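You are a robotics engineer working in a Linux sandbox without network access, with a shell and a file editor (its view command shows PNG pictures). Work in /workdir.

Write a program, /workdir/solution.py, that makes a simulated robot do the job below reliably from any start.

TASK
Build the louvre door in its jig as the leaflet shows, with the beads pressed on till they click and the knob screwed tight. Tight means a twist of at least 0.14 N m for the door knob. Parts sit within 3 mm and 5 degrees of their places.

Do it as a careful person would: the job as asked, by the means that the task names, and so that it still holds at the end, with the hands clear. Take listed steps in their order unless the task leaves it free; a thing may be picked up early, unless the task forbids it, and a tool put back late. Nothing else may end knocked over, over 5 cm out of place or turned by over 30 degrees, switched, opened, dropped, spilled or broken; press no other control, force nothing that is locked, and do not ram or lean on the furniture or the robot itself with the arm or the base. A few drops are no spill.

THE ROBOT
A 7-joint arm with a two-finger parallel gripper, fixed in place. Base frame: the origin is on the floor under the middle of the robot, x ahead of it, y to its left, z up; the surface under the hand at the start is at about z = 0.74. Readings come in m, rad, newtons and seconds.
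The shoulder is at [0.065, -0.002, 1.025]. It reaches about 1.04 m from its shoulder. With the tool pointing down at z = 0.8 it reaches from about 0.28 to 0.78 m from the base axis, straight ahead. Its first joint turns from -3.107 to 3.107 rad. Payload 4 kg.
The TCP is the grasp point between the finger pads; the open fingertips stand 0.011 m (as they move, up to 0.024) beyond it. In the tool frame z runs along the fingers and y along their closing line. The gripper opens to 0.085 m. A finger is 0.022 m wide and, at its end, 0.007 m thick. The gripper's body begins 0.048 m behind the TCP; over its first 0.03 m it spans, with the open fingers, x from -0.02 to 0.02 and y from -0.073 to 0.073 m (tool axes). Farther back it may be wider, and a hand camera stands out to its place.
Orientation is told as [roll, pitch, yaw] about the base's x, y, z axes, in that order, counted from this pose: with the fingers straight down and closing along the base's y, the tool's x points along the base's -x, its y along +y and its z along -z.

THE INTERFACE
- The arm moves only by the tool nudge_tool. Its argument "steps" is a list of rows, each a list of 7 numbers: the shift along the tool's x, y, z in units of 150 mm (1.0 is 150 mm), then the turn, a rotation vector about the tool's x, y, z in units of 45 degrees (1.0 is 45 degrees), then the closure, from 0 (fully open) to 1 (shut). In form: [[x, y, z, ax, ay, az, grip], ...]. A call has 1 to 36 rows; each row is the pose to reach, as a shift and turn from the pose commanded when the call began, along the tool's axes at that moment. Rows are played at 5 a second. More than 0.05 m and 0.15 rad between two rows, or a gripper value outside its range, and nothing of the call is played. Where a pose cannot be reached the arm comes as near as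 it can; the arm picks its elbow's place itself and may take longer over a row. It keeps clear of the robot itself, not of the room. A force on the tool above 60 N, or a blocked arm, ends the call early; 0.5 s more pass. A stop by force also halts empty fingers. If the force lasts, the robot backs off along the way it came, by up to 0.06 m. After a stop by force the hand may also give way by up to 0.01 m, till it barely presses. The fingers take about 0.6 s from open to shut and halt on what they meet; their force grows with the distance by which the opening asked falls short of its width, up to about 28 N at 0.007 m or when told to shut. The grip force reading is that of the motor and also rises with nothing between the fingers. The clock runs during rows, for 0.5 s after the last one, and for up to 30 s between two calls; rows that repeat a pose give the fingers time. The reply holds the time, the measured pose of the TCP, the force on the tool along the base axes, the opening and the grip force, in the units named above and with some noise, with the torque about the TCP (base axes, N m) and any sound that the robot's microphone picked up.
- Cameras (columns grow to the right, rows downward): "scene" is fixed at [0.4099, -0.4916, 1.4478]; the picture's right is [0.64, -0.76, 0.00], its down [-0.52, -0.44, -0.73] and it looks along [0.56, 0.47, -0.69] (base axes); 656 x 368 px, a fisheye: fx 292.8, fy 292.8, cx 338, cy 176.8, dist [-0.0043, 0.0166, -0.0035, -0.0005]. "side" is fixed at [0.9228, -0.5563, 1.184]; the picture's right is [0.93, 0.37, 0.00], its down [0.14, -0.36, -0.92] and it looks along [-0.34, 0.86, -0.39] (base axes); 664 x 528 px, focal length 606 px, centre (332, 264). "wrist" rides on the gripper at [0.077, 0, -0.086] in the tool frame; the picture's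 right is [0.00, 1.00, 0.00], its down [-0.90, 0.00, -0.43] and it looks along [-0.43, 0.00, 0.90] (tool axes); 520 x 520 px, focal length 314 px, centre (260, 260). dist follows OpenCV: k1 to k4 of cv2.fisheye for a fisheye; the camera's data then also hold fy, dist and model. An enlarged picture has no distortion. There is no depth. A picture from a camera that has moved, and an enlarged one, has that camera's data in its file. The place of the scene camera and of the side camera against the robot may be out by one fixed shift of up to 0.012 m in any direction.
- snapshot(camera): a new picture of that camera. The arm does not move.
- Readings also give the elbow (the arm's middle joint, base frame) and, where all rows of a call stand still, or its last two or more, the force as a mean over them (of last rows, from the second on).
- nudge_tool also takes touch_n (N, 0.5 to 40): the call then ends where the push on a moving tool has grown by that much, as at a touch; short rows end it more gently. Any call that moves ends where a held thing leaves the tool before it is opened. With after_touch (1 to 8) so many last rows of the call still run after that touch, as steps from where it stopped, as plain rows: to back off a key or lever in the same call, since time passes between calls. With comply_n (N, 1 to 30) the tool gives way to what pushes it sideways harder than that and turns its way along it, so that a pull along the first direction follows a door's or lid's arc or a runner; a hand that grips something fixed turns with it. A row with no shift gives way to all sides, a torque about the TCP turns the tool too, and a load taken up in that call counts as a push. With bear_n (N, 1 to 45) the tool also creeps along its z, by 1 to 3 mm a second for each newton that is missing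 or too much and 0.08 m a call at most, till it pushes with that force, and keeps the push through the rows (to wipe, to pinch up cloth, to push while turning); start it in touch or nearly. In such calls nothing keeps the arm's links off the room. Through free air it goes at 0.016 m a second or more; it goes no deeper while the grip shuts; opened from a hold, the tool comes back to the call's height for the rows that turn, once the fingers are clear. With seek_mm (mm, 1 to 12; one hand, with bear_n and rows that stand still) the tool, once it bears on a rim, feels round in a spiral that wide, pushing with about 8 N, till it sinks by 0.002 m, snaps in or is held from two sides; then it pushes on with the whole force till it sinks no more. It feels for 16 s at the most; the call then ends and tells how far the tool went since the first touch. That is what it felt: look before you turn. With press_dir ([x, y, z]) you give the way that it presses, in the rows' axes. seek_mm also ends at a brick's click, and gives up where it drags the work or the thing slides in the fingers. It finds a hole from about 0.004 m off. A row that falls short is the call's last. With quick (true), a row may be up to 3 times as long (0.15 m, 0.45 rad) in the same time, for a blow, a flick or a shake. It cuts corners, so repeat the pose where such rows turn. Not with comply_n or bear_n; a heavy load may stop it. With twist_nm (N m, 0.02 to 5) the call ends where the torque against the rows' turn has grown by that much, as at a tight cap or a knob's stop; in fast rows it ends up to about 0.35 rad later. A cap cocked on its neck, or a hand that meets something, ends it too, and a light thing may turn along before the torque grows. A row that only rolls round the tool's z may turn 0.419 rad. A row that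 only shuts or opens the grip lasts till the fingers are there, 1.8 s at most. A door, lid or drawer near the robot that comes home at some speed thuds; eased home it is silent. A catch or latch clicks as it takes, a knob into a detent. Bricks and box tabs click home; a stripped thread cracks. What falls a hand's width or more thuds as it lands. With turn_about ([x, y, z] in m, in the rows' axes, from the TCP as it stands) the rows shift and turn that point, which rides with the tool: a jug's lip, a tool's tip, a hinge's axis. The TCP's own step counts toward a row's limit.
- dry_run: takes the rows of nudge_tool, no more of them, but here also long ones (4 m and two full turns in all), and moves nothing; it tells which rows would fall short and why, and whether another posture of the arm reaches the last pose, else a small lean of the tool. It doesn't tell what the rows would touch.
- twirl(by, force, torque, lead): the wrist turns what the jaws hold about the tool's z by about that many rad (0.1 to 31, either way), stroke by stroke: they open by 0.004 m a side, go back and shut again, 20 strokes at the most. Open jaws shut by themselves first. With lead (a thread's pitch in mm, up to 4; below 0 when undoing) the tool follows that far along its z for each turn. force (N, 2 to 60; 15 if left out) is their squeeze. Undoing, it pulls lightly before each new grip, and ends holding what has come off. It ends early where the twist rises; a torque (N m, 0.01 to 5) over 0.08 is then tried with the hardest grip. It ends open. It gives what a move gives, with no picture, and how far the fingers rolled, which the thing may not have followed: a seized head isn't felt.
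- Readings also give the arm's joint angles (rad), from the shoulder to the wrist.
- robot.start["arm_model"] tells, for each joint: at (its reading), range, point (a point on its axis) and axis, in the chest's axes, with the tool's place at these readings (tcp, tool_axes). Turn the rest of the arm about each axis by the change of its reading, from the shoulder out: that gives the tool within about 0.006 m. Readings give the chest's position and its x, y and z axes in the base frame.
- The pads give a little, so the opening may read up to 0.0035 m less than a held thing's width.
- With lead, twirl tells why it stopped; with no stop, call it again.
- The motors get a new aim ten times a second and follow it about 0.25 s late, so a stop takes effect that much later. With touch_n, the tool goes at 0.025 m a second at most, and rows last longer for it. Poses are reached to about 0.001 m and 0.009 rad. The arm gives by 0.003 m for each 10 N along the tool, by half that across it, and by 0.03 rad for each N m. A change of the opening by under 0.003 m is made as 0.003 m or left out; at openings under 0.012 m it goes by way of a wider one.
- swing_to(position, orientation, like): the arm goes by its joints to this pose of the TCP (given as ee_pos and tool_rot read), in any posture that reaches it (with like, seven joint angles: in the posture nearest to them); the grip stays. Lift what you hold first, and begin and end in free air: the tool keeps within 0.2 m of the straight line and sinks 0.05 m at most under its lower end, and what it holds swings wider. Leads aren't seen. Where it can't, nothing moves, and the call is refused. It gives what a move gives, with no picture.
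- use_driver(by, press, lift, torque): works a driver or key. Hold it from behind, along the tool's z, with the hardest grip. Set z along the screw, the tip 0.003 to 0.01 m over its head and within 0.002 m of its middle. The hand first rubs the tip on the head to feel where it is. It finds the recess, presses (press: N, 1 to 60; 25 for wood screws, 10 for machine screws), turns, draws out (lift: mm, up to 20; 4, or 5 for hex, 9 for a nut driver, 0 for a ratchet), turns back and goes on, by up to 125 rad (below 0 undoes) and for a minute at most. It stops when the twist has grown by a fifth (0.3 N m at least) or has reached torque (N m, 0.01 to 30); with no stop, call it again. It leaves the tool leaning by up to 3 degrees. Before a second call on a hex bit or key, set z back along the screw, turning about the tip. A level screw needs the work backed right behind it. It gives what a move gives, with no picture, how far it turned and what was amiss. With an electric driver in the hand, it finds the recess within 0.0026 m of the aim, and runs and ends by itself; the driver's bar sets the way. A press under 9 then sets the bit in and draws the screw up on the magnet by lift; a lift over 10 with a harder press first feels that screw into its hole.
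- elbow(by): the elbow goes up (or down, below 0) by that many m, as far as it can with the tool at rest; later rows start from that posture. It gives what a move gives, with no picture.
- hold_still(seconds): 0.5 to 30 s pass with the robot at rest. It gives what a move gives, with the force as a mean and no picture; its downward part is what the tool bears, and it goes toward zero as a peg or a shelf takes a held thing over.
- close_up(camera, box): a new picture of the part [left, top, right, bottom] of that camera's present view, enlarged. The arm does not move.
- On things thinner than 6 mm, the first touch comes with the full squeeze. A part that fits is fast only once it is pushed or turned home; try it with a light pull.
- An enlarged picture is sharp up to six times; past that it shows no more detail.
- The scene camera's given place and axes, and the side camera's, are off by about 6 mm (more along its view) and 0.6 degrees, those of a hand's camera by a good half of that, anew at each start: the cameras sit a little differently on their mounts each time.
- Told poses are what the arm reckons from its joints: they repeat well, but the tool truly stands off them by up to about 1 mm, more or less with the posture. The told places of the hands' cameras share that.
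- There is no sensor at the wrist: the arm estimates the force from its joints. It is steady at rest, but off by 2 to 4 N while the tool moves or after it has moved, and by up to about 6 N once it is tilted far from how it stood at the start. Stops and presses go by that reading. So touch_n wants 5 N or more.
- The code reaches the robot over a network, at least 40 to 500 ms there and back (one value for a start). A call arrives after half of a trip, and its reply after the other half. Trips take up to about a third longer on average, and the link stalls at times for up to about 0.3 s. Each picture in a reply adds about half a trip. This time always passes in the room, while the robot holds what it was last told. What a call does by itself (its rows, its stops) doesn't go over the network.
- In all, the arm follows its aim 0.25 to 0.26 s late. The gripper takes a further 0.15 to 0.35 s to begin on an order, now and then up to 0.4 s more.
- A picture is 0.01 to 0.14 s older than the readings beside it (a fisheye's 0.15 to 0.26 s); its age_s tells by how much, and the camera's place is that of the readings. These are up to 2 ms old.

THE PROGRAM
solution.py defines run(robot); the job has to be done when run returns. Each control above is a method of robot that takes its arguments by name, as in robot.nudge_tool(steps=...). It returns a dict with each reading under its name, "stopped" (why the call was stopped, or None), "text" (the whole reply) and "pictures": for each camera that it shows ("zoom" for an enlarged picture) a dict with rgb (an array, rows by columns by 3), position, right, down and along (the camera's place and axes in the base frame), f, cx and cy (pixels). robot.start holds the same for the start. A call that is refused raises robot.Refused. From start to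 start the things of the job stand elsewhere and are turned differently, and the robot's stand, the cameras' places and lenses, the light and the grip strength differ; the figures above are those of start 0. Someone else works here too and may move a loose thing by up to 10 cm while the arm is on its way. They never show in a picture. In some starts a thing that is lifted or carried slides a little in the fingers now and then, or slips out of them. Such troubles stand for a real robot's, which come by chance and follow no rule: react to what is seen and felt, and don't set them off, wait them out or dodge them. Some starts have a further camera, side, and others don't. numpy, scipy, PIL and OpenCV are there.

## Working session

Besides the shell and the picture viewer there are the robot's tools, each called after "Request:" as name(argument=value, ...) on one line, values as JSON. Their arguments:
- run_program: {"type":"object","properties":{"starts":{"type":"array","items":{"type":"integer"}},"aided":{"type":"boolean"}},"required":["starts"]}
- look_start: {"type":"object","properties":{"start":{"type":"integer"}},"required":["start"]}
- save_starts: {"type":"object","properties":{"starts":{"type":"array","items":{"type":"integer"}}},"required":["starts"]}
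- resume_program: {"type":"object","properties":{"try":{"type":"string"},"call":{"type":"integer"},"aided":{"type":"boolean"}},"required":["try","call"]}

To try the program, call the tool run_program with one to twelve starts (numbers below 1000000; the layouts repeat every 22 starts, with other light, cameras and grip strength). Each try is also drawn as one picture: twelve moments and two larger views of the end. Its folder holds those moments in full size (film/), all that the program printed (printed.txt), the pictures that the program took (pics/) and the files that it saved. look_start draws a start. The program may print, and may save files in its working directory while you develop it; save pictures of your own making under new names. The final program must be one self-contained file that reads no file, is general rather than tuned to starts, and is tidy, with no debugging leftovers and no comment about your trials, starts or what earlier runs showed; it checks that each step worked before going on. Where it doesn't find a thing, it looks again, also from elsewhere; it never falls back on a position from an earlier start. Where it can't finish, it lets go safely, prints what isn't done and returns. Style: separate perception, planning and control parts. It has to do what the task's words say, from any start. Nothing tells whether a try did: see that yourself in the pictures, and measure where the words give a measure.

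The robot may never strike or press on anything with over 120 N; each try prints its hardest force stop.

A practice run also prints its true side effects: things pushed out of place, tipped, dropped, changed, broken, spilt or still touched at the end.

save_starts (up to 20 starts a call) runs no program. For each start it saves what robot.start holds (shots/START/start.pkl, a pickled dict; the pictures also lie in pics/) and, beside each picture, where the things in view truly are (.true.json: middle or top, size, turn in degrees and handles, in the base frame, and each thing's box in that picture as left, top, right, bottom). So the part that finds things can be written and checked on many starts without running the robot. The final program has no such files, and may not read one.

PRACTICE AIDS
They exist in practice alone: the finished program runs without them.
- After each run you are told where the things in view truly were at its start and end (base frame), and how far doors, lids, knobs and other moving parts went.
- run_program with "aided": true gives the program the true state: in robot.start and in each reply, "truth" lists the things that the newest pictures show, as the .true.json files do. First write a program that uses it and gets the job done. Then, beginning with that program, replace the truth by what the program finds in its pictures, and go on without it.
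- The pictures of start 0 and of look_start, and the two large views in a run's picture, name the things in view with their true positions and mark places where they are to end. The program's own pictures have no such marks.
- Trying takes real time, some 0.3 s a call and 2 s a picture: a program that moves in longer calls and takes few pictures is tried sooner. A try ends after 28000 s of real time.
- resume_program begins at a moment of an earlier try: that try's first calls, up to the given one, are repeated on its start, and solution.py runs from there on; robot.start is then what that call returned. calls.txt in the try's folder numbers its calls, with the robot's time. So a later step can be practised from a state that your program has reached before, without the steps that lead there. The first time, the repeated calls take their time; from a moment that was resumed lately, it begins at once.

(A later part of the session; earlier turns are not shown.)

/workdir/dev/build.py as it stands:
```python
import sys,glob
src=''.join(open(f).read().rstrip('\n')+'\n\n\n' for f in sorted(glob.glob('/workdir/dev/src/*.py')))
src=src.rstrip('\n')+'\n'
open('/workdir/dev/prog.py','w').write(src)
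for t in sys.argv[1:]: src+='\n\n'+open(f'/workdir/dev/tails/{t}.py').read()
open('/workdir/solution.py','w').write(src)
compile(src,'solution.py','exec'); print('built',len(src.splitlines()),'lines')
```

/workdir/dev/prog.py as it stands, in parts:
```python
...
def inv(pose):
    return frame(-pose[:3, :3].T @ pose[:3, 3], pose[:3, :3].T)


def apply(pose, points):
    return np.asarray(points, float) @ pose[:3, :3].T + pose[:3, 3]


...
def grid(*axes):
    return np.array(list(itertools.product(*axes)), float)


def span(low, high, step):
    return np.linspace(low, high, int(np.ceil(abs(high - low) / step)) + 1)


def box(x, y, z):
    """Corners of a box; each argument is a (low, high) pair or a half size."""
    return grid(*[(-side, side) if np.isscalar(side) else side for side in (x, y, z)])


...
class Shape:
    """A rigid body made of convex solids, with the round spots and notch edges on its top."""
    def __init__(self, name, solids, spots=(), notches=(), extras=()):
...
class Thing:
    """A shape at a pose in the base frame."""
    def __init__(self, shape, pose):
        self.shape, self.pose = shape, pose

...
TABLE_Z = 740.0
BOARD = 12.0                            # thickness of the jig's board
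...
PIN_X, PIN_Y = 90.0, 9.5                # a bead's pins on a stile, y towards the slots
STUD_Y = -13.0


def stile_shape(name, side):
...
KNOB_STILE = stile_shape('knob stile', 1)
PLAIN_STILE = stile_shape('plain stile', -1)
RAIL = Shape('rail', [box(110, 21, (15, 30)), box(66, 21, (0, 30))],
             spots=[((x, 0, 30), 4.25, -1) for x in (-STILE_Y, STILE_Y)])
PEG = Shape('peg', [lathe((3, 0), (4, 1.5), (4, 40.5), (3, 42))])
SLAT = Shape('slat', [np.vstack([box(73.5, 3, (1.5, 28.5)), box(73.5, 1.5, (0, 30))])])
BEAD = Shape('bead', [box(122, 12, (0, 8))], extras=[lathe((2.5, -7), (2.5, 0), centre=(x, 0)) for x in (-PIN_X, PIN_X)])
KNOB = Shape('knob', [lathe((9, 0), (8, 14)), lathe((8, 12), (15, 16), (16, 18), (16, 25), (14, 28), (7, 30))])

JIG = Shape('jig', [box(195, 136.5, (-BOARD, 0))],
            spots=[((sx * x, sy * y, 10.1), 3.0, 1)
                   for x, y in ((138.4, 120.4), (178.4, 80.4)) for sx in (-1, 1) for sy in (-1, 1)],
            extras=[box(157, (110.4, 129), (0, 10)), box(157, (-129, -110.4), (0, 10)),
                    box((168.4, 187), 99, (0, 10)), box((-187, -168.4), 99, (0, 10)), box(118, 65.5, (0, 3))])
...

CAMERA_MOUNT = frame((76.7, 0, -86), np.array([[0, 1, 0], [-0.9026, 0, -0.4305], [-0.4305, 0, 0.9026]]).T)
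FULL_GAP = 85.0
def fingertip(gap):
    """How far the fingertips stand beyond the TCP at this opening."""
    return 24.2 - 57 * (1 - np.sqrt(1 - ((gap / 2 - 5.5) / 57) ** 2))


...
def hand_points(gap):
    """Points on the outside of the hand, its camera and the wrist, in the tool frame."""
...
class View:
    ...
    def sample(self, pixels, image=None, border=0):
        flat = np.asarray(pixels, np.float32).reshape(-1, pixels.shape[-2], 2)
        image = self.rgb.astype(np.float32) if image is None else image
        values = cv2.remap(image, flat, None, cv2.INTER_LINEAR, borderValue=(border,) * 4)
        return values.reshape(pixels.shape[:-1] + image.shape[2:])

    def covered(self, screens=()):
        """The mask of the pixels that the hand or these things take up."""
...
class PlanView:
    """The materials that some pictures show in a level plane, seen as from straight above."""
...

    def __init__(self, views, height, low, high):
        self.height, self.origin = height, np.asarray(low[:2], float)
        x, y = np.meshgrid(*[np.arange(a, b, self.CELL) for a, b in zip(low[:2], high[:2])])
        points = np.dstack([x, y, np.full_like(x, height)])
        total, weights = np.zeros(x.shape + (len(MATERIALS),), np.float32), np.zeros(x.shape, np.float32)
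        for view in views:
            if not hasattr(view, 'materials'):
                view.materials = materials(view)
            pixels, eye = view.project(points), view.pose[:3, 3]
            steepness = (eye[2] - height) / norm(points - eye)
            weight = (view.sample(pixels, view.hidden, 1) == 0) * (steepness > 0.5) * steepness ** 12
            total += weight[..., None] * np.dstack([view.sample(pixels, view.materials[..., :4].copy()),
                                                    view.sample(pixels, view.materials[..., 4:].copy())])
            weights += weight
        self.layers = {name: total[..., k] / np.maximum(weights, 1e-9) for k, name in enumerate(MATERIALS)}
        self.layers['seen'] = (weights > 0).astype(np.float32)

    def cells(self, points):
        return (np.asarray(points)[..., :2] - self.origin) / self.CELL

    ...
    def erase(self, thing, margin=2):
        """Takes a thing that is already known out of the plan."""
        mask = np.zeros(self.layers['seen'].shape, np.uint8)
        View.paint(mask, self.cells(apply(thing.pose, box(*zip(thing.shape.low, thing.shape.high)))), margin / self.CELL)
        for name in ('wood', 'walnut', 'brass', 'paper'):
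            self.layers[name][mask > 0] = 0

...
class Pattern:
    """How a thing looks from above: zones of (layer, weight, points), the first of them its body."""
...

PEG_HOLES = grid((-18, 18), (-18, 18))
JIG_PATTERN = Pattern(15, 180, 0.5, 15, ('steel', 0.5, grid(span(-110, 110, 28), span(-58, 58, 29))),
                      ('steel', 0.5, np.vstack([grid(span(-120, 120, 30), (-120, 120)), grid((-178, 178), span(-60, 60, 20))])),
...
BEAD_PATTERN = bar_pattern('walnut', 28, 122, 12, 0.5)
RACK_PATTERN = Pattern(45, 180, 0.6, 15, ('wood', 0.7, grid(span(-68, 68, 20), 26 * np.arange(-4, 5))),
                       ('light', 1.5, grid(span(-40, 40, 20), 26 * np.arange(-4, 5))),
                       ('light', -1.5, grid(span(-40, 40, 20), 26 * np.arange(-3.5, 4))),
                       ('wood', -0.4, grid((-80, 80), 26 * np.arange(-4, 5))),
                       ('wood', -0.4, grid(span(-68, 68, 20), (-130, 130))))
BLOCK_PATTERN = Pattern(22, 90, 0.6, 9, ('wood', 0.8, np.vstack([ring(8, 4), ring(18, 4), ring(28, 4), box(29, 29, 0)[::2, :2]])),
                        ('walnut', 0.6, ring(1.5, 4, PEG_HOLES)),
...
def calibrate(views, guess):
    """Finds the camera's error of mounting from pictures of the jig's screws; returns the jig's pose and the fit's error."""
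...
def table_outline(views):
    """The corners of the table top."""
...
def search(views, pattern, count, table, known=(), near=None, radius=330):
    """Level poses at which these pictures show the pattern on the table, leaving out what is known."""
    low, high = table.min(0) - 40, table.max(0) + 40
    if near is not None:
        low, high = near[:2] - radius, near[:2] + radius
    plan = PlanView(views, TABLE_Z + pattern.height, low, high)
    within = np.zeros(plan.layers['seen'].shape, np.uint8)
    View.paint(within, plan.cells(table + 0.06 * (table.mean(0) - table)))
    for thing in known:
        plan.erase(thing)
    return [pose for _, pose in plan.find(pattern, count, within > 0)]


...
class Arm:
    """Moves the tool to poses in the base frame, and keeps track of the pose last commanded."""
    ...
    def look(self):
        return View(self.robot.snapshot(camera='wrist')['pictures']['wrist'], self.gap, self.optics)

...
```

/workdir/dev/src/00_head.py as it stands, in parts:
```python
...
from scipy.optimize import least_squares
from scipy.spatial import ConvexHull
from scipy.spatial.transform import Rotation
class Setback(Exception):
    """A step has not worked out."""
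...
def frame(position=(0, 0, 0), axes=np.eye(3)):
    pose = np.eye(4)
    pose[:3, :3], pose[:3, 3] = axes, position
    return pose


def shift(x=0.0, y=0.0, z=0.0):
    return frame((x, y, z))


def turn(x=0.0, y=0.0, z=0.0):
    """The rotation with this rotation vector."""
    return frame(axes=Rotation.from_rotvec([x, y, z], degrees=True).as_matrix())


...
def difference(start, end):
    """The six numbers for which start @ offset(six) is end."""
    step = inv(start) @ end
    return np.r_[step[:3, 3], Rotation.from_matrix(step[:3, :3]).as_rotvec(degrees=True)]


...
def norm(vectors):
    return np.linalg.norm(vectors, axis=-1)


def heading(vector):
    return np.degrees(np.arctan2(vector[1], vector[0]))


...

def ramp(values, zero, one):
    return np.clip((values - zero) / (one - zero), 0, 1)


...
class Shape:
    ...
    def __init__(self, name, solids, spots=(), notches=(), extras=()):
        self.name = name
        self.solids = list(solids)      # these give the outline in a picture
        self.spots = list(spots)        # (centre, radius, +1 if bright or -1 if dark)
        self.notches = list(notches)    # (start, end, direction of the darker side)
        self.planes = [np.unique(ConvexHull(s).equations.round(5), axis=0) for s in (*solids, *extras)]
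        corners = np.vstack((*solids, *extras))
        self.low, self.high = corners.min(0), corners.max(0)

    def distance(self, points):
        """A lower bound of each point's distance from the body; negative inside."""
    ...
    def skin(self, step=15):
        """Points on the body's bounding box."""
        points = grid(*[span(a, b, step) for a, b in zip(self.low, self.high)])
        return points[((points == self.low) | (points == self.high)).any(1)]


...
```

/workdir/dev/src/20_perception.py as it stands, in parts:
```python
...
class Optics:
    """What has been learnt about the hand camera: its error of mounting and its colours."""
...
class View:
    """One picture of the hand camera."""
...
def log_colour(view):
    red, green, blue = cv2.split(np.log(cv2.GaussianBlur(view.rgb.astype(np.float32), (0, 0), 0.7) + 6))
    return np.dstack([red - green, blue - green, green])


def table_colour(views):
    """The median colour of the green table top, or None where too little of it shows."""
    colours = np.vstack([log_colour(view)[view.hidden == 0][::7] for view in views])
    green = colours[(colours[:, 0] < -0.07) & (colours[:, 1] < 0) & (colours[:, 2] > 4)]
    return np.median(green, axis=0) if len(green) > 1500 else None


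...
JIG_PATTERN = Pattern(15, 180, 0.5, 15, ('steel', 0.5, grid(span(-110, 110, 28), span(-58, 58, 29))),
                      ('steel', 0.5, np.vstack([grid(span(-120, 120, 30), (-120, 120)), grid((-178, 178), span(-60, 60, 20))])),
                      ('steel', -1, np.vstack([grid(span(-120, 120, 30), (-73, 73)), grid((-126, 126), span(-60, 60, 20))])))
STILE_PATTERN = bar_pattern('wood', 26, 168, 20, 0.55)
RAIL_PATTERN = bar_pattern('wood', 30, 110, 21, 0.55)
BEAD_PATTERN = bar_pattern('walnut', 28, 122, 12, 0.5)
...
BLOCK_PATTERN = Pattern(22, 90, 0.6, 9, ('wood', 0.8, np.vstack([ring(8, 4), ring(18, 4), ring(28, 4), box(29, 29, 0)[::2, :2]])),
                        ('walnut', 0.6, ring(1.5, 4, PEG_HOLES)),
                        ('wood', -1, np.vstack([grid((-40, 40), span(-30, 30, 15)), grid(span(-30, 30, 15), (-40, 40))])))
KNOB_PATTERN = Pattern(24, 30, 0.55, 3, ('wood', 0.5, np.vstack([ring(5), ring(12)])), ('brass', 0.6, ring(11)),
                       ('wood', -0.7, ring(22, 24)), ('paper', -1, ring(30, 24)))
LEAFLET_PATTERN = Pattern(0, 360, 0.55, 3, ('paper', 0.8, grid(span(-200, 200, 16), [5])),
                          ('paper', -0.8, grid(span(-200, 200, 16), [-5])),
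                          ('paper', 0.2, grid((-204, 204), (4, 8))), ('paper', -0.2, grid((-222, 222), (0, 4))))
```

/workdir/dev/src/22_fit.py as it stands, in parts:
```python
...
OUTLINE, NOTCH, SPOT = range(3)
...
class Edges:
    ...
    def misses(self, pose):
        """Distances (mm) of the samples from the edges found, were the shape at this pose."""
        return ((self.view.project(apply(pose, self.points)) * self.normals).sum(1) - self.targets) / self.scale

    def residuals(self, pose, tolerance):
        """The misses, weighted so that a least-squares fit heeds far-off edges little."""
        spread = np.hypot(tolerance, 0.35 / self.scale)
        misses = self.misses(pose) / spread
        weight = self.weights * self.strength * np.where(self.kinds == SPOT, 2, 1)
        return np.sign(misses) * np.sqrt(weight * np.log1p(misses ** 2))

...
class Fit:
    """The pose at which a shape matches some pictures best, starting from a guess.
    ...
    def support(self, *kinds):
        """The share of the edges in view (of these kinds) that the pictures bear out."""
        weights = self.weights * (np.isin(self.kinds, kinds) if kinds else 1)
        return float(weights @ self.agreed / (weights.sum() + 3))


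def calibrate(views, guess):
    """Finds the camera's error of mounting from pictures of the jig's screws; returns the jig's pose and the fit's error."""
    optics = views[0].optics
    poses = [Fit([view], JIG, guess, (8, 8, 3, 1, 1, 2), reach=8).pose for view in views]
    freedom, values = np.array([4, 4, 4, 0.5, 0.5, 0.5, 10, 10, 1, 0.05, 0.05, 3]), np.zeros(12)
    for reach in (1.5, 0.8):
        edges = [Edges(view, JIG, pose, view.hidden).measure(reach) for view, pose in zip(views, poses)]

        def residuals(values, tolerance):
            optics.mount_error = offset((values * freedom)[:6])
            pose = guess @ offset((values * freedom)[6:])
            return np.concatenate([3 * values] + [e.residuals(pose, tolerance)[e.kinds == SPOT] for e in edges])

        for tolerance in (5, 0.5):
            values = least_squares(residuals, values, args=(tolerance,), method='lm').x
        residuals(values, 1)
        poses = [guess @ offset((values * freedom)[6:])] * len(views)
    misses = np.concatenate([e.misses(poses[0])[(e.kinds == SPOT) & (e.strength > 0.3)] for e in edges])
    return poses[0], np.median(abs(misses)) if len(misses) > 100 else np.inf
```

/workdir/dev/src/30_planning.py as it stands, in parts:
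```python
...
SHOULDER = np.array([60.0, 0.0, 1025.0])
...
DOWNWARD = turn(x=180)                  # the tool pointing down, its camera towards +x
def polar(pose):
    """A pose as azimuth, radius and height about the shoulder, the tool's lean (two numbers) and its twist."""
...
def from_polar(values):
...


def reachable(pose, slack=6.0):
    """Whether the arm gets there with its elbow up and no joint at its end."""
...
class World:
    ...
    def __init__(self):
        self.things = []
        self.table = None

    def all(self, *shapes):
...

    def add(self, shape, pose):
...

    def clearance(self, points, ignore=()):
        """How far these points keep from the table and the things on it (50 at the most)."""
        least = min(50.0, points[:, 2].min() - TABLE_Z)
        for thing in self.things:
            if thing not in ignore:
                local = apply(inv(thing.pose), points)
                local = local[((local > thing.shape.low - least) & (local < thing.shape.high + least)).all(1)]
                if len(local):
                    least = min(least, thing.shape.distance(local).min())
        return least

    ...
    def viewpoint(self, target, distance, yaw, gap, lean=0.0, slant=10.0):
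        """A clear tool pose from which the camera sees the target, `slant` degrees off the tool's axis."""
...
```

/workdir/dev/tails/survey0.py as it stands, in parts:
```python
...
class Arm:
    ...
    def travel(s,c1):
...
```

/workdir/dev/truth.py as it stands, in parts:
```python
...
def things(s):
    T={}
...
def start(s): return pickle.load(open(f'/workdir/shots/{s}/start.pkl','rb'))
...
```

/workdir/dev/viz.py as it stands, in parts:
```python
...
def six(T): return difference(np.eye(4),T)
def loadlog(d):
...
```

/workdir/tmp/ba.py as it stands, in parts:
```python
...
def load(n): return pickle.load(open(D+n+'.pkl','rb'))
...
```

View /workdir/tmp/a.png

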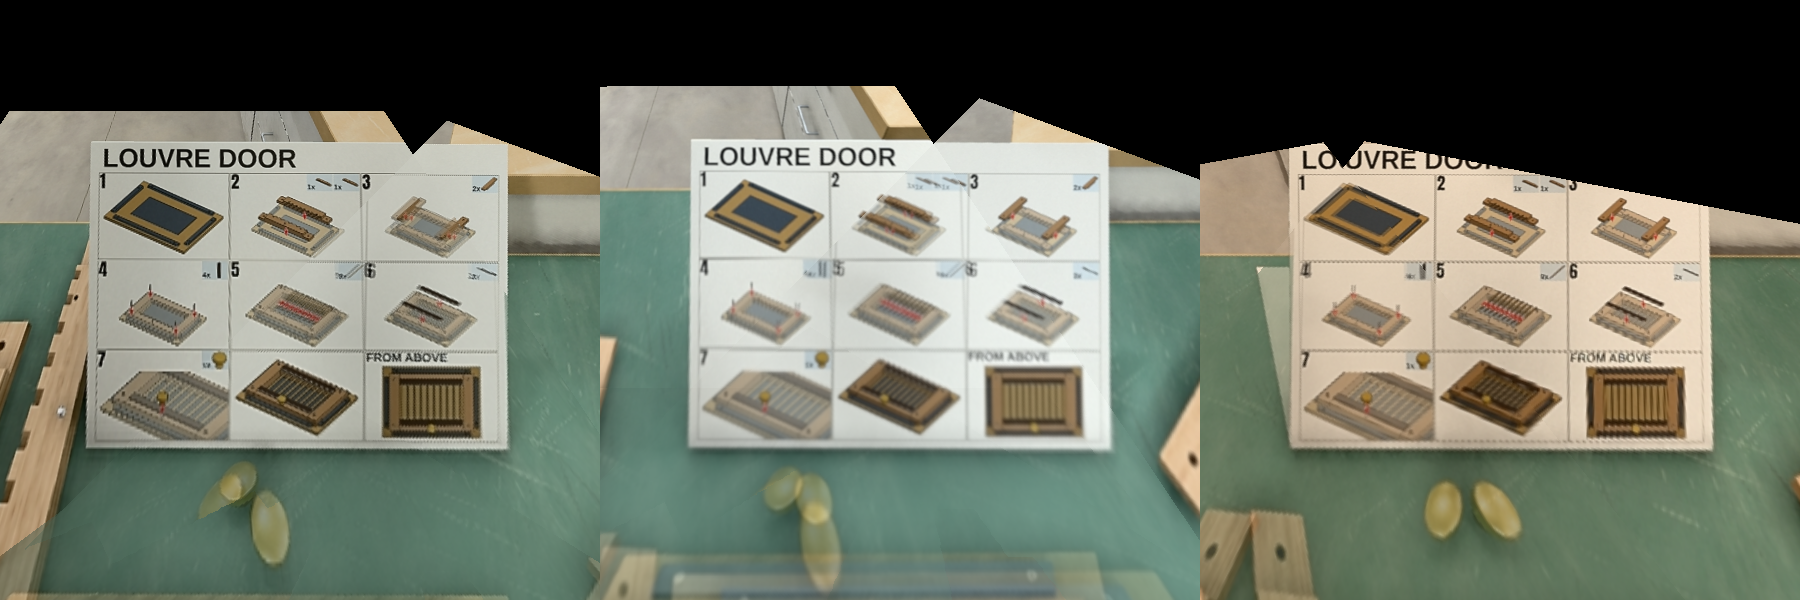

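```bash
cd /workdir && python3 - <<'E'
import re
p='dev/src/10_kit.py'; s=open(p).read()
a=s.index("JIG = Shape('jig'"); b=s.index("CAMERA_MOUNT =")
s=s[:a]+'''JIG = Shape('jig', [box(195, 136.5, (-BOARD, 0))], extras=[box(116, 65.6, (0, 3))],
            spots=[((sx * x, sy * y, 10.1), 3.0, 1)
                   for x, y in ((138.4, 120.4), (178.4, 80.4)) for sx in (-1, 1) for sy in (-1, 1)])
FENCES = Shape('fences', [box(157, (110.4, 129), (0, 10)), box(157, (-129, -110.4), (0, 10)),
                          box((168.4, 187), 99, (0, 10)), box((-187, -168.4), 99, (0, 10))])
RACK = Shape('slat rack', [box(62, 122, (0, 24))])
BLOCK = Shape('peg block', [box(33, 33, (0, 22))])
LEAFLET = Shape('leaflet', [np.vstack([box(212, (0, 190), (0, 4)), box(212, (142, 152), (270, 278))])])
PEG_HOLES = grid((-18, 18), (-18, 18))
RACK_Y = 26.0 * np.arange(-4, 5)

'''+s[b:]
s=s.replace("STUD_Y = -13.0\n","STUD_Y = -13.0\nSLOT_DEPTH = 33.6                       # from a slot's mouth to its bottom, at 45 degrees\n")
open(p,'w').write(s)
p='dev/src/20_perception.py'; s=open(p).read()
s=s.replace("PEG_HOLES = grid((-18, 18), (-18, 18))\n","").replace("26 * np.arange(-4, 5)","RACK_Y").replace("26 * np.arange(-3.5, 4)","RACK_Y[1:] - 13")
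open(p,'w').write(s)
E
cat > tmp/rack.py <<'E'
import sys; sys.path.insert(0,'dev')
from viz import *
import prog
for d in ('009_start18','009_start15','009_start4','009_start7'):
    V,X=loadlog(d); G=X['groups']; J,err=calibrate([V[g[0]] for g in G],X['J']); S=V[:12]; tb=table_outline(S)
    R=search(S,RACK_PATTERN,1,tb,[Thing(JIG,J)])[0]; print(d,six(inv(J)@R))
    for h in (45,38):
      plan=PlanView(S,TABLE_Z+h,R[:2,3]-250,R[:2,3]+250)
      for name in ('wood','table'):
        r=[]
        for k in np.arange(-6,6.1,.5):
            P=apply(R,grid((-70,-67,67,70),[26*k],[0])); r.append(cv2.remap(plan.layers[name],plan.cells(P)[None].astype(np.float32),None,1).mean())
        print(h,name,(np.array(r)*10).round().astype(int))
E
python3 dev/build.py && python3 tmp/rack.py
```

```text
built 791 lines
009_start18 [316.84 -99.26 -11.94   0.01   0.01  90.25]
45 wood [0 0 7 0 7 0 8 0 6 0 7 0 6 0 6 0 4 0 2 1 0 2 0 1 3]
45 table [ 9  9  0  7  0  7  0  8  0  8  0  8  0  8  0  8  0  8  1  9 10  8  7  5  5]
38 wood [0 0 8 0 8 0 9 0 8 0 8 0 7 0 8 0 7 0 4 0 0 2 1 1 4]
38 table [10  9  0  8  0  9  0  9  0  8  0  8  0  8  0  8  0  9  0 10 10  8  6  5  5]
009_start15 [345.16 -97.3  -11.93  -0.01   0.    90.09]
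45 wood [ 0  0  0  0 10  0 10  0 10  0 10  0 10  0 10  0 10  0 10  0 10  0  0  0  2]
45 table [10 10 10 10  0  7  0  7  0  8  0  8  0  9  0  9  0  9  0  7  0  7 10 10  7]
38 wood [ 0  0  0  0 10  0 10  0 10  0 10  0 10  0 10  0 10  0 10  0 10  0  0  0  3]
38 table [10 10 10 10  0  8  0  8  0  9  0  9  0  9  0  9  0  9  0  8  0  8 10 10  5]
009_start4 [369.52 -94.4  -11.55  -0.01  -0.    90.04]
45 wood [ 0  0  0  0  0  0 10  0 10  0 10  0 10  0 10  0 10  0 10  0 10  0 10  0  0]
45 table [10 10 10 10 10 10  0  8  0  7  0  7  0  6  0  5  0  4  0  4  0  4  0  8 10]
38 wood [ 0  0  0  0  0  0 10  0 10  0 10  0 10  0 10  0 10  0 10  0 10  0 10  0  0]
38 table [10 10 10 10 10 10  0  8  0  6  0  7  0  6  0  6  0  4  0  5  0  5  0  8 10]
009_start7 [344.65 -97.46 -12.26   0.     0.01  89.4 ]
45 wood [ 0  0  0  0  9  0  9  0  9  0  9  0  9  0  9  0 10  0  9  0 10  0  0  0  2]
45 table [10 10 10  8  0  3  0  3  0  3  0  6  0  6  0  7  0  8  0  8  0  9 10  7  6]
38 wood [ 0  0  0  0  9  0  9  0 10  0 10  0 10  0 10  0 10  0 10  0 10  0  0  0  2]
38 table [10 10 10  9  0  4  0  4  0  5  0  7  0  7  0  8  0  8  0  8  0  9 10  8  6]
```

```bash
cd /workdir && python3 - <<'E'
p='dev/src/20_perception.py'; s=open(p).read()
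a=s.index("RACK_PATTERN ="); b=s.index("BLOCK_PATTERN =")
s=s[:a]+'''RACK_PATTERN = Pattern(41, 180, 0.55, 15, ('wood', 0.3, grid(span(-40, 40, 20), RACK_Y)),
                       ('wood', 0.8, grid((-69, 69), RACK_Y)), ('wood', -0.8, grid((-69, 69), RACK_Y[1:] - 13)),
                       ('wood', -0.4, grid((-79, 79), RACK_Y)))
'''+s[b:]
s=s.replace('''    def __init__(self, views, height, low, high):
        self.height, self.origin''','''    def __init__(self, views, height, low, high, screens=()):
        self.height, self.origin''')
s=s.replace("view.sample(pixels, view.hidden, 1) == 0) * (steepness","view.sample(pixels, view.covered(screens), 1) == 0) * (steepness")
open(p,'w').write(s)
p='dev/src/24_scene.py'; s=open(p).read()
s=s.replace("plan = PlanView(views, TABLE_Z + pattern.height, low, high)","plan = PlanView(views, TABLE_Z + pattern.height, low, high, [t for t in known if t.shape is LEAFLET])")
s=s.replace("        plan.erase(thing)\n","        if thing.shape is not LEAFLET:\n            plan.erase(thing)\n")
open(p,'w').write(s)
E
cat > tmp/det3.py <<'E'
import sys; sys.path.insert(0,'dev')
from viz import *
import prog
for d in sys.argv[1:]:
    V,X=loadlog(d); G=X['groups']; J,err=calibrate([V[g[0]] for g in G],X['J']); S=V[:12]; tb=table_outline(S); known=[Thing(JIG,J)]; print(d)
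    for n,c,sh in (('LEAFLET',1,LEAFLET),('RACK',1,RACK),('STILE',2,PLAIN_STILE),('RAIL',2,RAIL),('BEAD',2,BEAD),('BLOCK',1,BLOCK),('KNOB',1,KNOB)):
        F=search(S,getattr(prog,n+'_PATTERN'),c+1,tb,known); print(' ',n,[six(inv(J)@p)[[0,1,5]].round(1).tolist() for p in F])
        known+=[Thing(sh,p) for p in F[:c]]
E
python3 dev/build.py && time python3 tmp/det3.py 009_start18 009_start15 009_start4 009_start7
```

```text
built 790 lines
009_start18
  LEAFLET [[-1.8, 225.6, 0.8]]
  RACK [[316.8, -97.8, 90.1]]
  STILE [[-253.2, -10.9, 88.2], [-323.2, -16.0, 90.0]]
  RAIL [[-414.4, -47.9, 71.7], [411.9, 214.1, 172.5]]
  BEAD [[523.2, -46.7, 73.5], [291.1, 87.4, 152.9]]
  BLOCK [[-409.6, 119.7, 89.5]]
  KNOB [[80.3, 177.6, 52.6]]
009_start15
  LEAFLET [[21.7, 215.2, -0.3], [247.6, 287.6, 77.9]]
  RACK [[345.2, -94.3, 90.1]]
  STILE [[-238.0, -18.2, -91.9], [-320.2, 118.7, -94.4], [329.7, 223.7, -140.6]]
  RAIL [[-479.9, -83.5, 172.9], [371.6, 255.7, -140.5]]
  BEAD [[343.0, 18.7, 179.8], [342.9, 71.7, 179.8]]
  BLOCK [[-409.2, 119.6, 90.1]]
  KNOB [[-78.2, 176.1, 82.6]]
009_start4
  LEAFLET [[3.3, 247.3, 0.2]]
  RACK [[343.5, -93.4, 90.0]]
  STILE [[-327.7, 166.1, 91.9], [-248.8, 259.1, 89.4], [-419.5, -37.0, -127.7]]
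  RAIL [[358.3, 202.6, -142.4], [-453.5, -82.0, -127.2]]
  BEAD [[342.4, 19.6, 179.7], [341.4, 72.6, 179.7]]
  BLOCK [[-410.6, 121.0, 90.0]]
  KNOB [[-41.7, 209.3, 82.5]]
009_start7
  LEAFLET [[-0.5, 247.5, 0.3]]
  RACK [[345.4, -96.8, 90.0]]
  STILE [[-326.4, -3.5, 90.0], [-247.9, 35.4, 85.7], [-544.2, -29.0, -168.4]]
  RAIL [[-488.3, -18.4, -169.4], [377.1, 220.7, -168.5]]
  BEAD [[406.8, 116.1, 178.7], [536.3, -51.5, 91.6], [334.7, 442.8, 179.5]]
  BLOCK [[-410.6, 118.8, 89.4]]
  KNOB [[-50.0, 206.5, 30.0]]
real	0m39.177s
user	0m40.857s
sys	0m3.566s
```

```bash
cd /workdir && python3 - <<'E'
p='dev/src/00_head.py'; s=open(p).read()
s=s.replace('''        self.low, self.high = corners.min(0), corners.max(0)
''','''        self.low, self.high = corners.min(0), corners.max(0)
        self.width = self.high[1] - self.low[1]
''')
s=s.replace('''def ramp(values''','''def sin(angle):
    return np.sin(np.radians(angle))


def ramp(values''')
open(p,'w').write(s)

p='dev/src/22_fit.py'; s=open(p).read()
s=s.replace("[e.residuals(pose, tolerance)[e.kinds == SPOT] for e in edges])","[e.residuals(pose, tolerance) * np.where(e.kinds == SPOT, 1, 0.4)\n                                                  for e in edges])")
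s=s.replace("e.misses(poses[0])[(e.kinds == SPOT) & (e.strength > 0.3)]","e.misses(poses[0])[e.strength > 0.3]")
s=s.replace("from pictures of the jig's screws; returns","from pictures of the empty jig; returns")
s=s.replace('''def calibrate(views''','''def best_fit(views, guesses, freedom, **options):
    """The best of the fits that start from these things."""
    fits = [Fit(views, guess.shape, guess.pose, freedom, **options) for guess in guesses]
    return max(fits, key=lambda fit: fit.support() + fit.support(NOTCH, SPOT))


def calibrate(views''')
open(p,'w').write(s)
E
cat > dev/src/32_grips.py <<'E'
# ---- grips ---------------------------------------------------------------------------

class Grip:
    """A way to take a part: the tool's pose in the part's frame, and the opening to come in with."""

    def __init__(self, shape, place, low, opening, yaw, pitch=0, roll=0, skew=0):
        tips = low + 11 * abs(sin(pitch)) + (opening / 2 + 7) * abs(sin(roll))
        self.opening = opening
        self.pose = (shift(place, 0, tips) @ turn(z=yaw + skew) @ turn(x=roll) @ turn(y=pitch) @ DOWNWARD
                     @ shift(z=-fingertip(shape.width)))
        self.squared = shift(place, 0, tips) @ turn(z=yaw) @ inv(shift(place, 0, tips) @ turn(z=yaw + skew)) @ self.pose


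class Hold:
    """How a kind of part is taken. The best values come first in each list."""

    def __init__(self, places, lows, openings, lift, yaws=(0, 180)):
        self.places = places            # along the part
        self.lows = lows                # height of the fingertips over its underside
        self.openings, self.lift, self.yaws = openings, lift, yaws

    def grips(self, rough):
        """(cost, arguments of Grip), the cheapest first. Rough grips only serve to move a part to a better spot."""
        def either(*sizes):
            return sorted({sign * size for size in sizes for sign in (1, -1)})

        leans = itertools.product(either(0, 10, 20), [0], [0])
        if rough:
            leans = itertools.product(either(*range(0, 71, 10)), either(0, 9, 18), either(0, 12, 24))
        options = itertools.product(self.places, self.lows if rough else self.lows[:1], self.openings, self.yaws, leans)
        return sorted((abs(place) / 30 + 1.5 * self.lows.index(low) + 0.5 * self.openings.index(opening)
                       + abs(pitch) / 12 + abs(roll) / 5 + abs(skew) / 8, (place, low, opening, yaw, pitch, roll, skew))
                      for place, low, opening, yaw, (pitch, roll, skew) in options)


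ALL_ROUND = tuple(range(0, 360, 45))
STILE_HOLD = Hold((0, -20, 20, -40, 40, -65, 65), (14, 6, 24), (64, 56, 49, 74), 45)
HOLDS = {KNOB_STILE: STILE_HOLD, PLAIN_STILE: STILE_HOLD,
         RAIL: Hold((0, -25, 25, -50, 50, -70, 70), (14, 6), (62, 52, 74), 45),
         PEG: Hold((0,), (30,), (22, 16), 35, ALL_ROUND),
         SLAT: Hold((0, -15, 15), (20,), (17,), 40),
         BEAD: Hold((-28, 28, -50, 50, -75, 75), (1.2, -3), (42, 33, 52), 30),
         KNOB: Hold((0,), (15,), (52, 42), 30, ALL_ROUND)}
BACK_OFF = 50.0                         # how far from a grip the hand stops for a last look


def choose_grip(world, thing, goals=None):
    """The best (grip, goal) that takes a part to one of these poses; without goals, any grip that lifts it."""
    hold, best = HOLDS[thing.shape], (np.inf, None, None)
    for cost, arguments in hold.grips(rough=goals is None):
        if cost > best[0]:
            break
        grip = Grip(thing.shape, *arguments)
        tool, hand = thing.pose @ grip.pose, hand_points(grip.opening)
        if not (reachable(tool) and reachable(shift(z=hold.lift) @ tool, 2) and reachable(tool @ shift(z=-BACK_OFF))):
            continue
        ways = [apply(tool @ shift(z=-back), hand) for back in (0, 12, 25, BACK_OFF)]
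        room = min(world.clearance(np.vstack(ways), [thing]), thing.shape.distance(apply(grip.pose, hand)).min())
        if room < 1:
            continue
        cost += 3 * ramp(room, 5, 1) + (polar(tool)[5] / 110) ** 2
        for goal in [None] if goals is None else goals:
            total = cost
            if goal is not None:
                there = goal @ grip.pose
                if not reachable(there) or world.clearance(apply(there, hand_points(thing.shape.width + 6)), [thing]) < 0:
                    continue
                total += (polar(there)[5] / 110) ** 2
            if total < best[0]:
                best = (total, grip, goal)
    return best[1:]


def choose_spot(world, thing, grasp, goals):
    """A pose on the bare table, as high and as tilted as now, where the hand can leave a part and take it well."""
    tool, body = thing.pose @ inv(grasp), thing.shape.skin()
    options = []
    for azimuth, radius, twist in grid(range(-80, 101, 6), (640, 580, 520, 460, 700), (0, 30, -30, 60, -60, 90, -90)):
        pose = from_polar([azimuth, radius, tool[2, 3], 0, 0, 0]) @ inv(DOWNWARD)
        pose = pose @ turn(z=twist - heading(tool[:3, 1]) - 90) @ frame(axes=tool[:3, :3]) @ grasp
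        outline = apply(pose, body)
        room = min(world.clearance(outline + (0, 0, 50) * (outline[:, 2:] > 1e6), [thing], table=False), world.bare(outline))
        if room > 12 and reachable(pose @ inv(grasp)):
            options.append((abs(radius - 620) / 60 + abs(twist) / 45 + (45 - min(room, 45)) / 6, len(options), pose))
    for _, _, pose in sorted(options):
        there = pose @ inv(grasp)
        if world.clearance(apply(there, hand_points(thing.shape.width + 25)), [thing]) > 1:
            return pose
    raise Setback(f'no free spot for the {thing.shape.name}')
E
cat > dev/src/50_lookout.py <<'E'
# ======================================================================================
# The job: looking
# ======================================================================================

LYING = (6, 6, 0.03, 0.005, 0.005, 3)   # how far a first guess may be off, for a thing that lies flat
PATTERNS = {KNOB_STILE: STILE_PATTERN, PLAIN_STILE: STILE_PATTERN, RAIL: RAIL_PATTERN, BEAD: BEAD_PATTERN,
            KNOB: KNOB_PATTERN}


class Lookout:
    """Moves the camera about and keeps the world up to date."""

    def __init__(self, arm, world):
        self.arm, self.world = arm, world

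    def look_from(self, pose):
        self.arm.travel(self.world, pose)
        return self.arm.look()

    def look_at(self, target, distance, yaw=None, **options):
        yaw = heading(target - SHOULDER) if yaw is None else yaw
        return self.look_from(self.world.viewpoint(target, distance, yaw, self.arm.gap, **options))

    def survey(self, phase=0):
        """Pictures of the whole table, from an inner and an outer ring about the robot."""
        first, views, azimuths = np.clip(polar(self.arm.aim)[0] + phase, -90, 90), [], []
        for way in (np.arange(first, 125, 30), np.arange(first - 30, -125, -30)):
            for azimuth in way:
                views.append(self.look_from(from_polar([azimuth, 410, 1150, 0, -10, 0])))
                if shows_table(views[-1]):
                    azimuths.append(azimuth)
                elif azimuths:
                    break
        for azimuth in sorted(azimuths):
            views.append(self.look_from(from_polar([azimuth, 600, 1130, 0, -33, 0])))
        return views

    def find_the_kit(self):
        """Finds the table, the jig, the holders and the parts."""
        world, views = self.world, self.survey()
        self.arm.optics.table_colour = table_colour(views)
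        world.table = table_outline(views)
        for pose in search(views, LEAFLET_PATTERN, 1, world.table):
            world.add(LEAFLET, pose)
        jig = search(views, JIG_PATTERN, 1, world.table, world.things)[0] @ shift(z=BOARD)
        if jig[:3, 1] @ (jig[:3, 3] - SHOULDER) < 0:
            jig = jig @ turn(z=180)
        jig = self.gauge(jig)
        world.add(JIG, jig)
        world.add(FENCES, jig)
        for shape, pattern, count in ((RACK, RACK_PATTERN, 1), (PLAIN_STILE, STILE_PATTERN, 2), (RAIL, RAIL_PATTERN, 2),
                                      (BEAD, BEAD_PATTERN, 2), (BLOCK, BLOCK_PATTERN, 1), (KNOB, KNOB_PATTERN, 1)):
            for pose in search(views, pattern, count, world.table, world.things):
                world.add(shape, pose @ shift(z=25 if shape is BEAD else 0))
        for y in RACK_Y:
            world.add(SLAT, world.all(RACK)[0].pose @ shift(0, y, 15))
        for x, y in PEG_HOLES:
            world.add(PEG, world.all(BLOCK)[0].pose @ shift(x, y, 6))
        world.clutter = clutter(views, world.table, world.things)
        return jig

    def gauge(self, jig):
        """Calibrates the camera on the empty jig; returns the jig's exact pose."""
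        yaw = heading(jig[:3, 1])
        views = [self.look_at(apply(jig, (x, y, 10)), distance, yaw + more, lean=lean, slant=slant)
                 for x, y, distance, more, lean, slant in ((0, 0, 330, 0, 25, 10), (-158, 100, 160, 90, 0, 10),
                                                           (0, 0, 330, 90, 0, 20), (0, 0, 400, 0, 0, 8),
                                                           (158, -100, 150, 0, 0, 10), (0, 0, 330, -90, 0, 20))]
        jig, error = calibrate(views, jig)
        if error > 0.6:
            raise Setback('the jig cannot be made out')
        return jig

    def locate(self, thing):
        """Looks at a loose part from near by and corrects its pose."""
        world, others = self.world, [other for other in self.world.things if other is not thing]
        for distance, aside in ((270, 0), (400, 0), (270, 60), (330, -60)):
            yaw = heading(thing.position - SHOULDER) + aside
            views = [self.look_at(thing.position, distance, yaw, slant=0)]
            found = search(views, PATTERNS[thing.shape], 2, world.table, others, near=thing.position, radius=300)
            if found:
                pose = min(found, key=lambda pose: norm(pose[:3, 3] - thing.position))
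                fit = best_fit(views, ways_to_lie(thing.shape, pose), LYING, screens=world.all(LEAFLET))
                thing.shape, thing.pose = fit.shape, fit.pose
                if fit.support() > 0.55:
                    return
        raise Setback(f'the {thing.shape.name} is not to be seen')
E
cat >> dev/src/24_scene.py <<'E'


def shows_table(view):
    """Whether the green table top shows in the middle third of the picture."""
    return is_green(np.array_split(log_colour(view), 3, axis=1)[1]).mean() > 0.06


def clutter(views, table, known):
    """Places on the table that are neither bare nor taken up by a known thing."""
    plans = [PlanView([view], TABLE_Z, table.min(0), table.max(0)) for view in views]
    taken = np.max([plan.layers['table'] for plan in plans], axis=0) < 0.5
    places = plans[0].places(cv2.erode(taken.astype(np.uint8), np.ones((5, 5))), 4)
    for thing in known:
        local = apply(inv(thing.pose), np.c_[places, np.full(len(places), TABLE_Z)])
        places = places[((local < thing.shape.low - 12) | (local > thing.shape.high + 12))[:, :2].any(1)]
    return places


def ways_to_lie(shape, pose):
    """What a part may be that a pattern has found at this level pose."""
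    if shape in (KNOB_STILE, PLAIN_STILE):
        return [Thing(stile, pose @ turn(z=yaw)) for stile in (KNOB_STILE, PLAIN_STILE) for yaw in (0, 180)]
    return [Thing(shape, pose @ shift(z=25 if shape is BEAD else 0))]
E
python3 - <<'E'
p='/workdir/dev/src/20_perception.py'; s=open(p).read()
s=s.replace('''def table_colour(views):''','''def is_green(colours):
    return (colours[..., 0] < -0.07) & (colours[..., 1] < 0) & (colours[..., 2] > 4)


def table_colour(views):''')
s=s.replace("green = colours[(colours[:, 0] < -0.07) & (colours[:, 1] < 0) & (colours[:, 2] > 4)]","green = colours[is_green(colours)]")
open(p,'w').write(s)
p='/workdir/dev/src/32_grips.py'; s=open(p).read()
s=s.replace("world.clearance(outline + (0, 0, 50) * (outline[:, 2:] > 1e6), [thing], table=False), world.bare(outline))","world.clearance(outline, [thing], table=False), world.bare(outline))")
s=s.replace("        self.squared = shift(place, 0, tips) @ turn(z=yaw) @ inv(shift(place, 0, tips) @ turn(z=yaw + skew)) @ self.pose\n",
"        self.grasp = inv(self.pose) @ shift(place) @ turn(z=skew) @ shift(-place)     # the part in the shut hand\n")
open(p,'w').write(s)
p='/workdir/dev/src/30_planning.py'; s=open(p).read()
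s=s.replace('''        self.table = None
''','''        self.table = None               # the corners of its top
        self.clutter = None             # places on it where something unknown stands
''')
s=s.replace('''    def clearance(self, points, ignore=()):
        """How far these points keep from the table and the things on it (50 at the most)."""
        least = min(50.0, points[:, 2].min() - TABLE_Z)
''','''    def bare(self, points):
        """How far these points keep from the table's edge and from the clutter, seen from above."""
        sides = ConvexHull(self.table).equations
        inside = -(points[:, :2] @ sides[:, :2].T + sides[:, 2]).max()
        return min(inside, cKDTree(self.clutter).query(points[:, :2])[0].min()) if inside > 0 else inside

    def clearance(self, points, ignore=(), table=True):
        """How far these points keep from the table and the things on it (50 at the most)."""
        least = min(50.0, points[:, 2].min() - TABLE_Z) if table else 50.0
''')
open(p,'w').write(s)
p='/workdir/dev/src/00_head.py'; s=open(p).read()
s=s.replace("import ConvexHull","import ConvexHull, cKDTree")
open(p,'w').write(s)
E
python3 - <<'E'
import pickle,sys
sys.path.insert(0,'/workdir/dev')
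from viz import *
for s in (0,1,4,7,15,18):
    st=pickle.load(open(f'/workdir/shots/{s}/start.pkl','rb')); p=st['pictures']['wrist']
    v=View(p,85,Optics())
    class R: start=st
    a=Arm(R); print(s,v.hand[:3,3]-a.pose[:3,3],difference(a.pose,v.hand)[3:],np.array(st['chest position'])*1000)
print([k for k in st], st['text'][:600])
E
```

```text
0 [-0.91 -0.55 -0.12] [ 0.06 -0.06 -0.03] [  -0.1    0.2 1024.7]
1 [-0.77 -0.65 -0.28] [-0.02 -0.02 -0.05] [  -0.1    0.  1024.9]
4 [-0.76  1.62 -0.48] [-0.04 -0.03 -0.08] [  -0.1    0.  1024.8]
7 [ 1.21 -0.08 -0.19] [ 0.11 -0.01 -0.01] [  -0.     0.  1024.7]
15 [-1.52 -0.42 -0.22] [-0.09  0.01 -0.01] [  -0.    -0.  1024.8]
18 [-0.43 -0.65 -0.17] [-0.12  0.04  0.13] [  -0.3   -0.1 1024.6]
['stopped', 'text', 'clock', 'ee_pos', 'tool_rot', 'force', 'moment', 'finger_gap', 'gripper_force', 'joint angles', 'elbow', 'chest position', 'chest axes', 'pictures', 'arm_model'] clock: 0.0
ee_pos: [0.4824, 0.023, 1.0062]
tool_rot: [-0.004, -0.005, 0.005]
force: [0.0, 0.0, 0.0]
moment: [0.0, 0.0, 0.0]
finger_gap: 0.0851
gripper_force: 0.0
joint angles: [-0.744, 0.813, -1.559, 1.595, 0.819, 1.545, 2.309]
elbow: [0.2741, -0.212, 1.3192]
chest position: [-0.0003, -0.0001, 1.0246]
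chest axes: [[1.0, 0.0, 0.0], [0.0, 1.0, 0.0], [0.0, 0.0, 1.0]]
```

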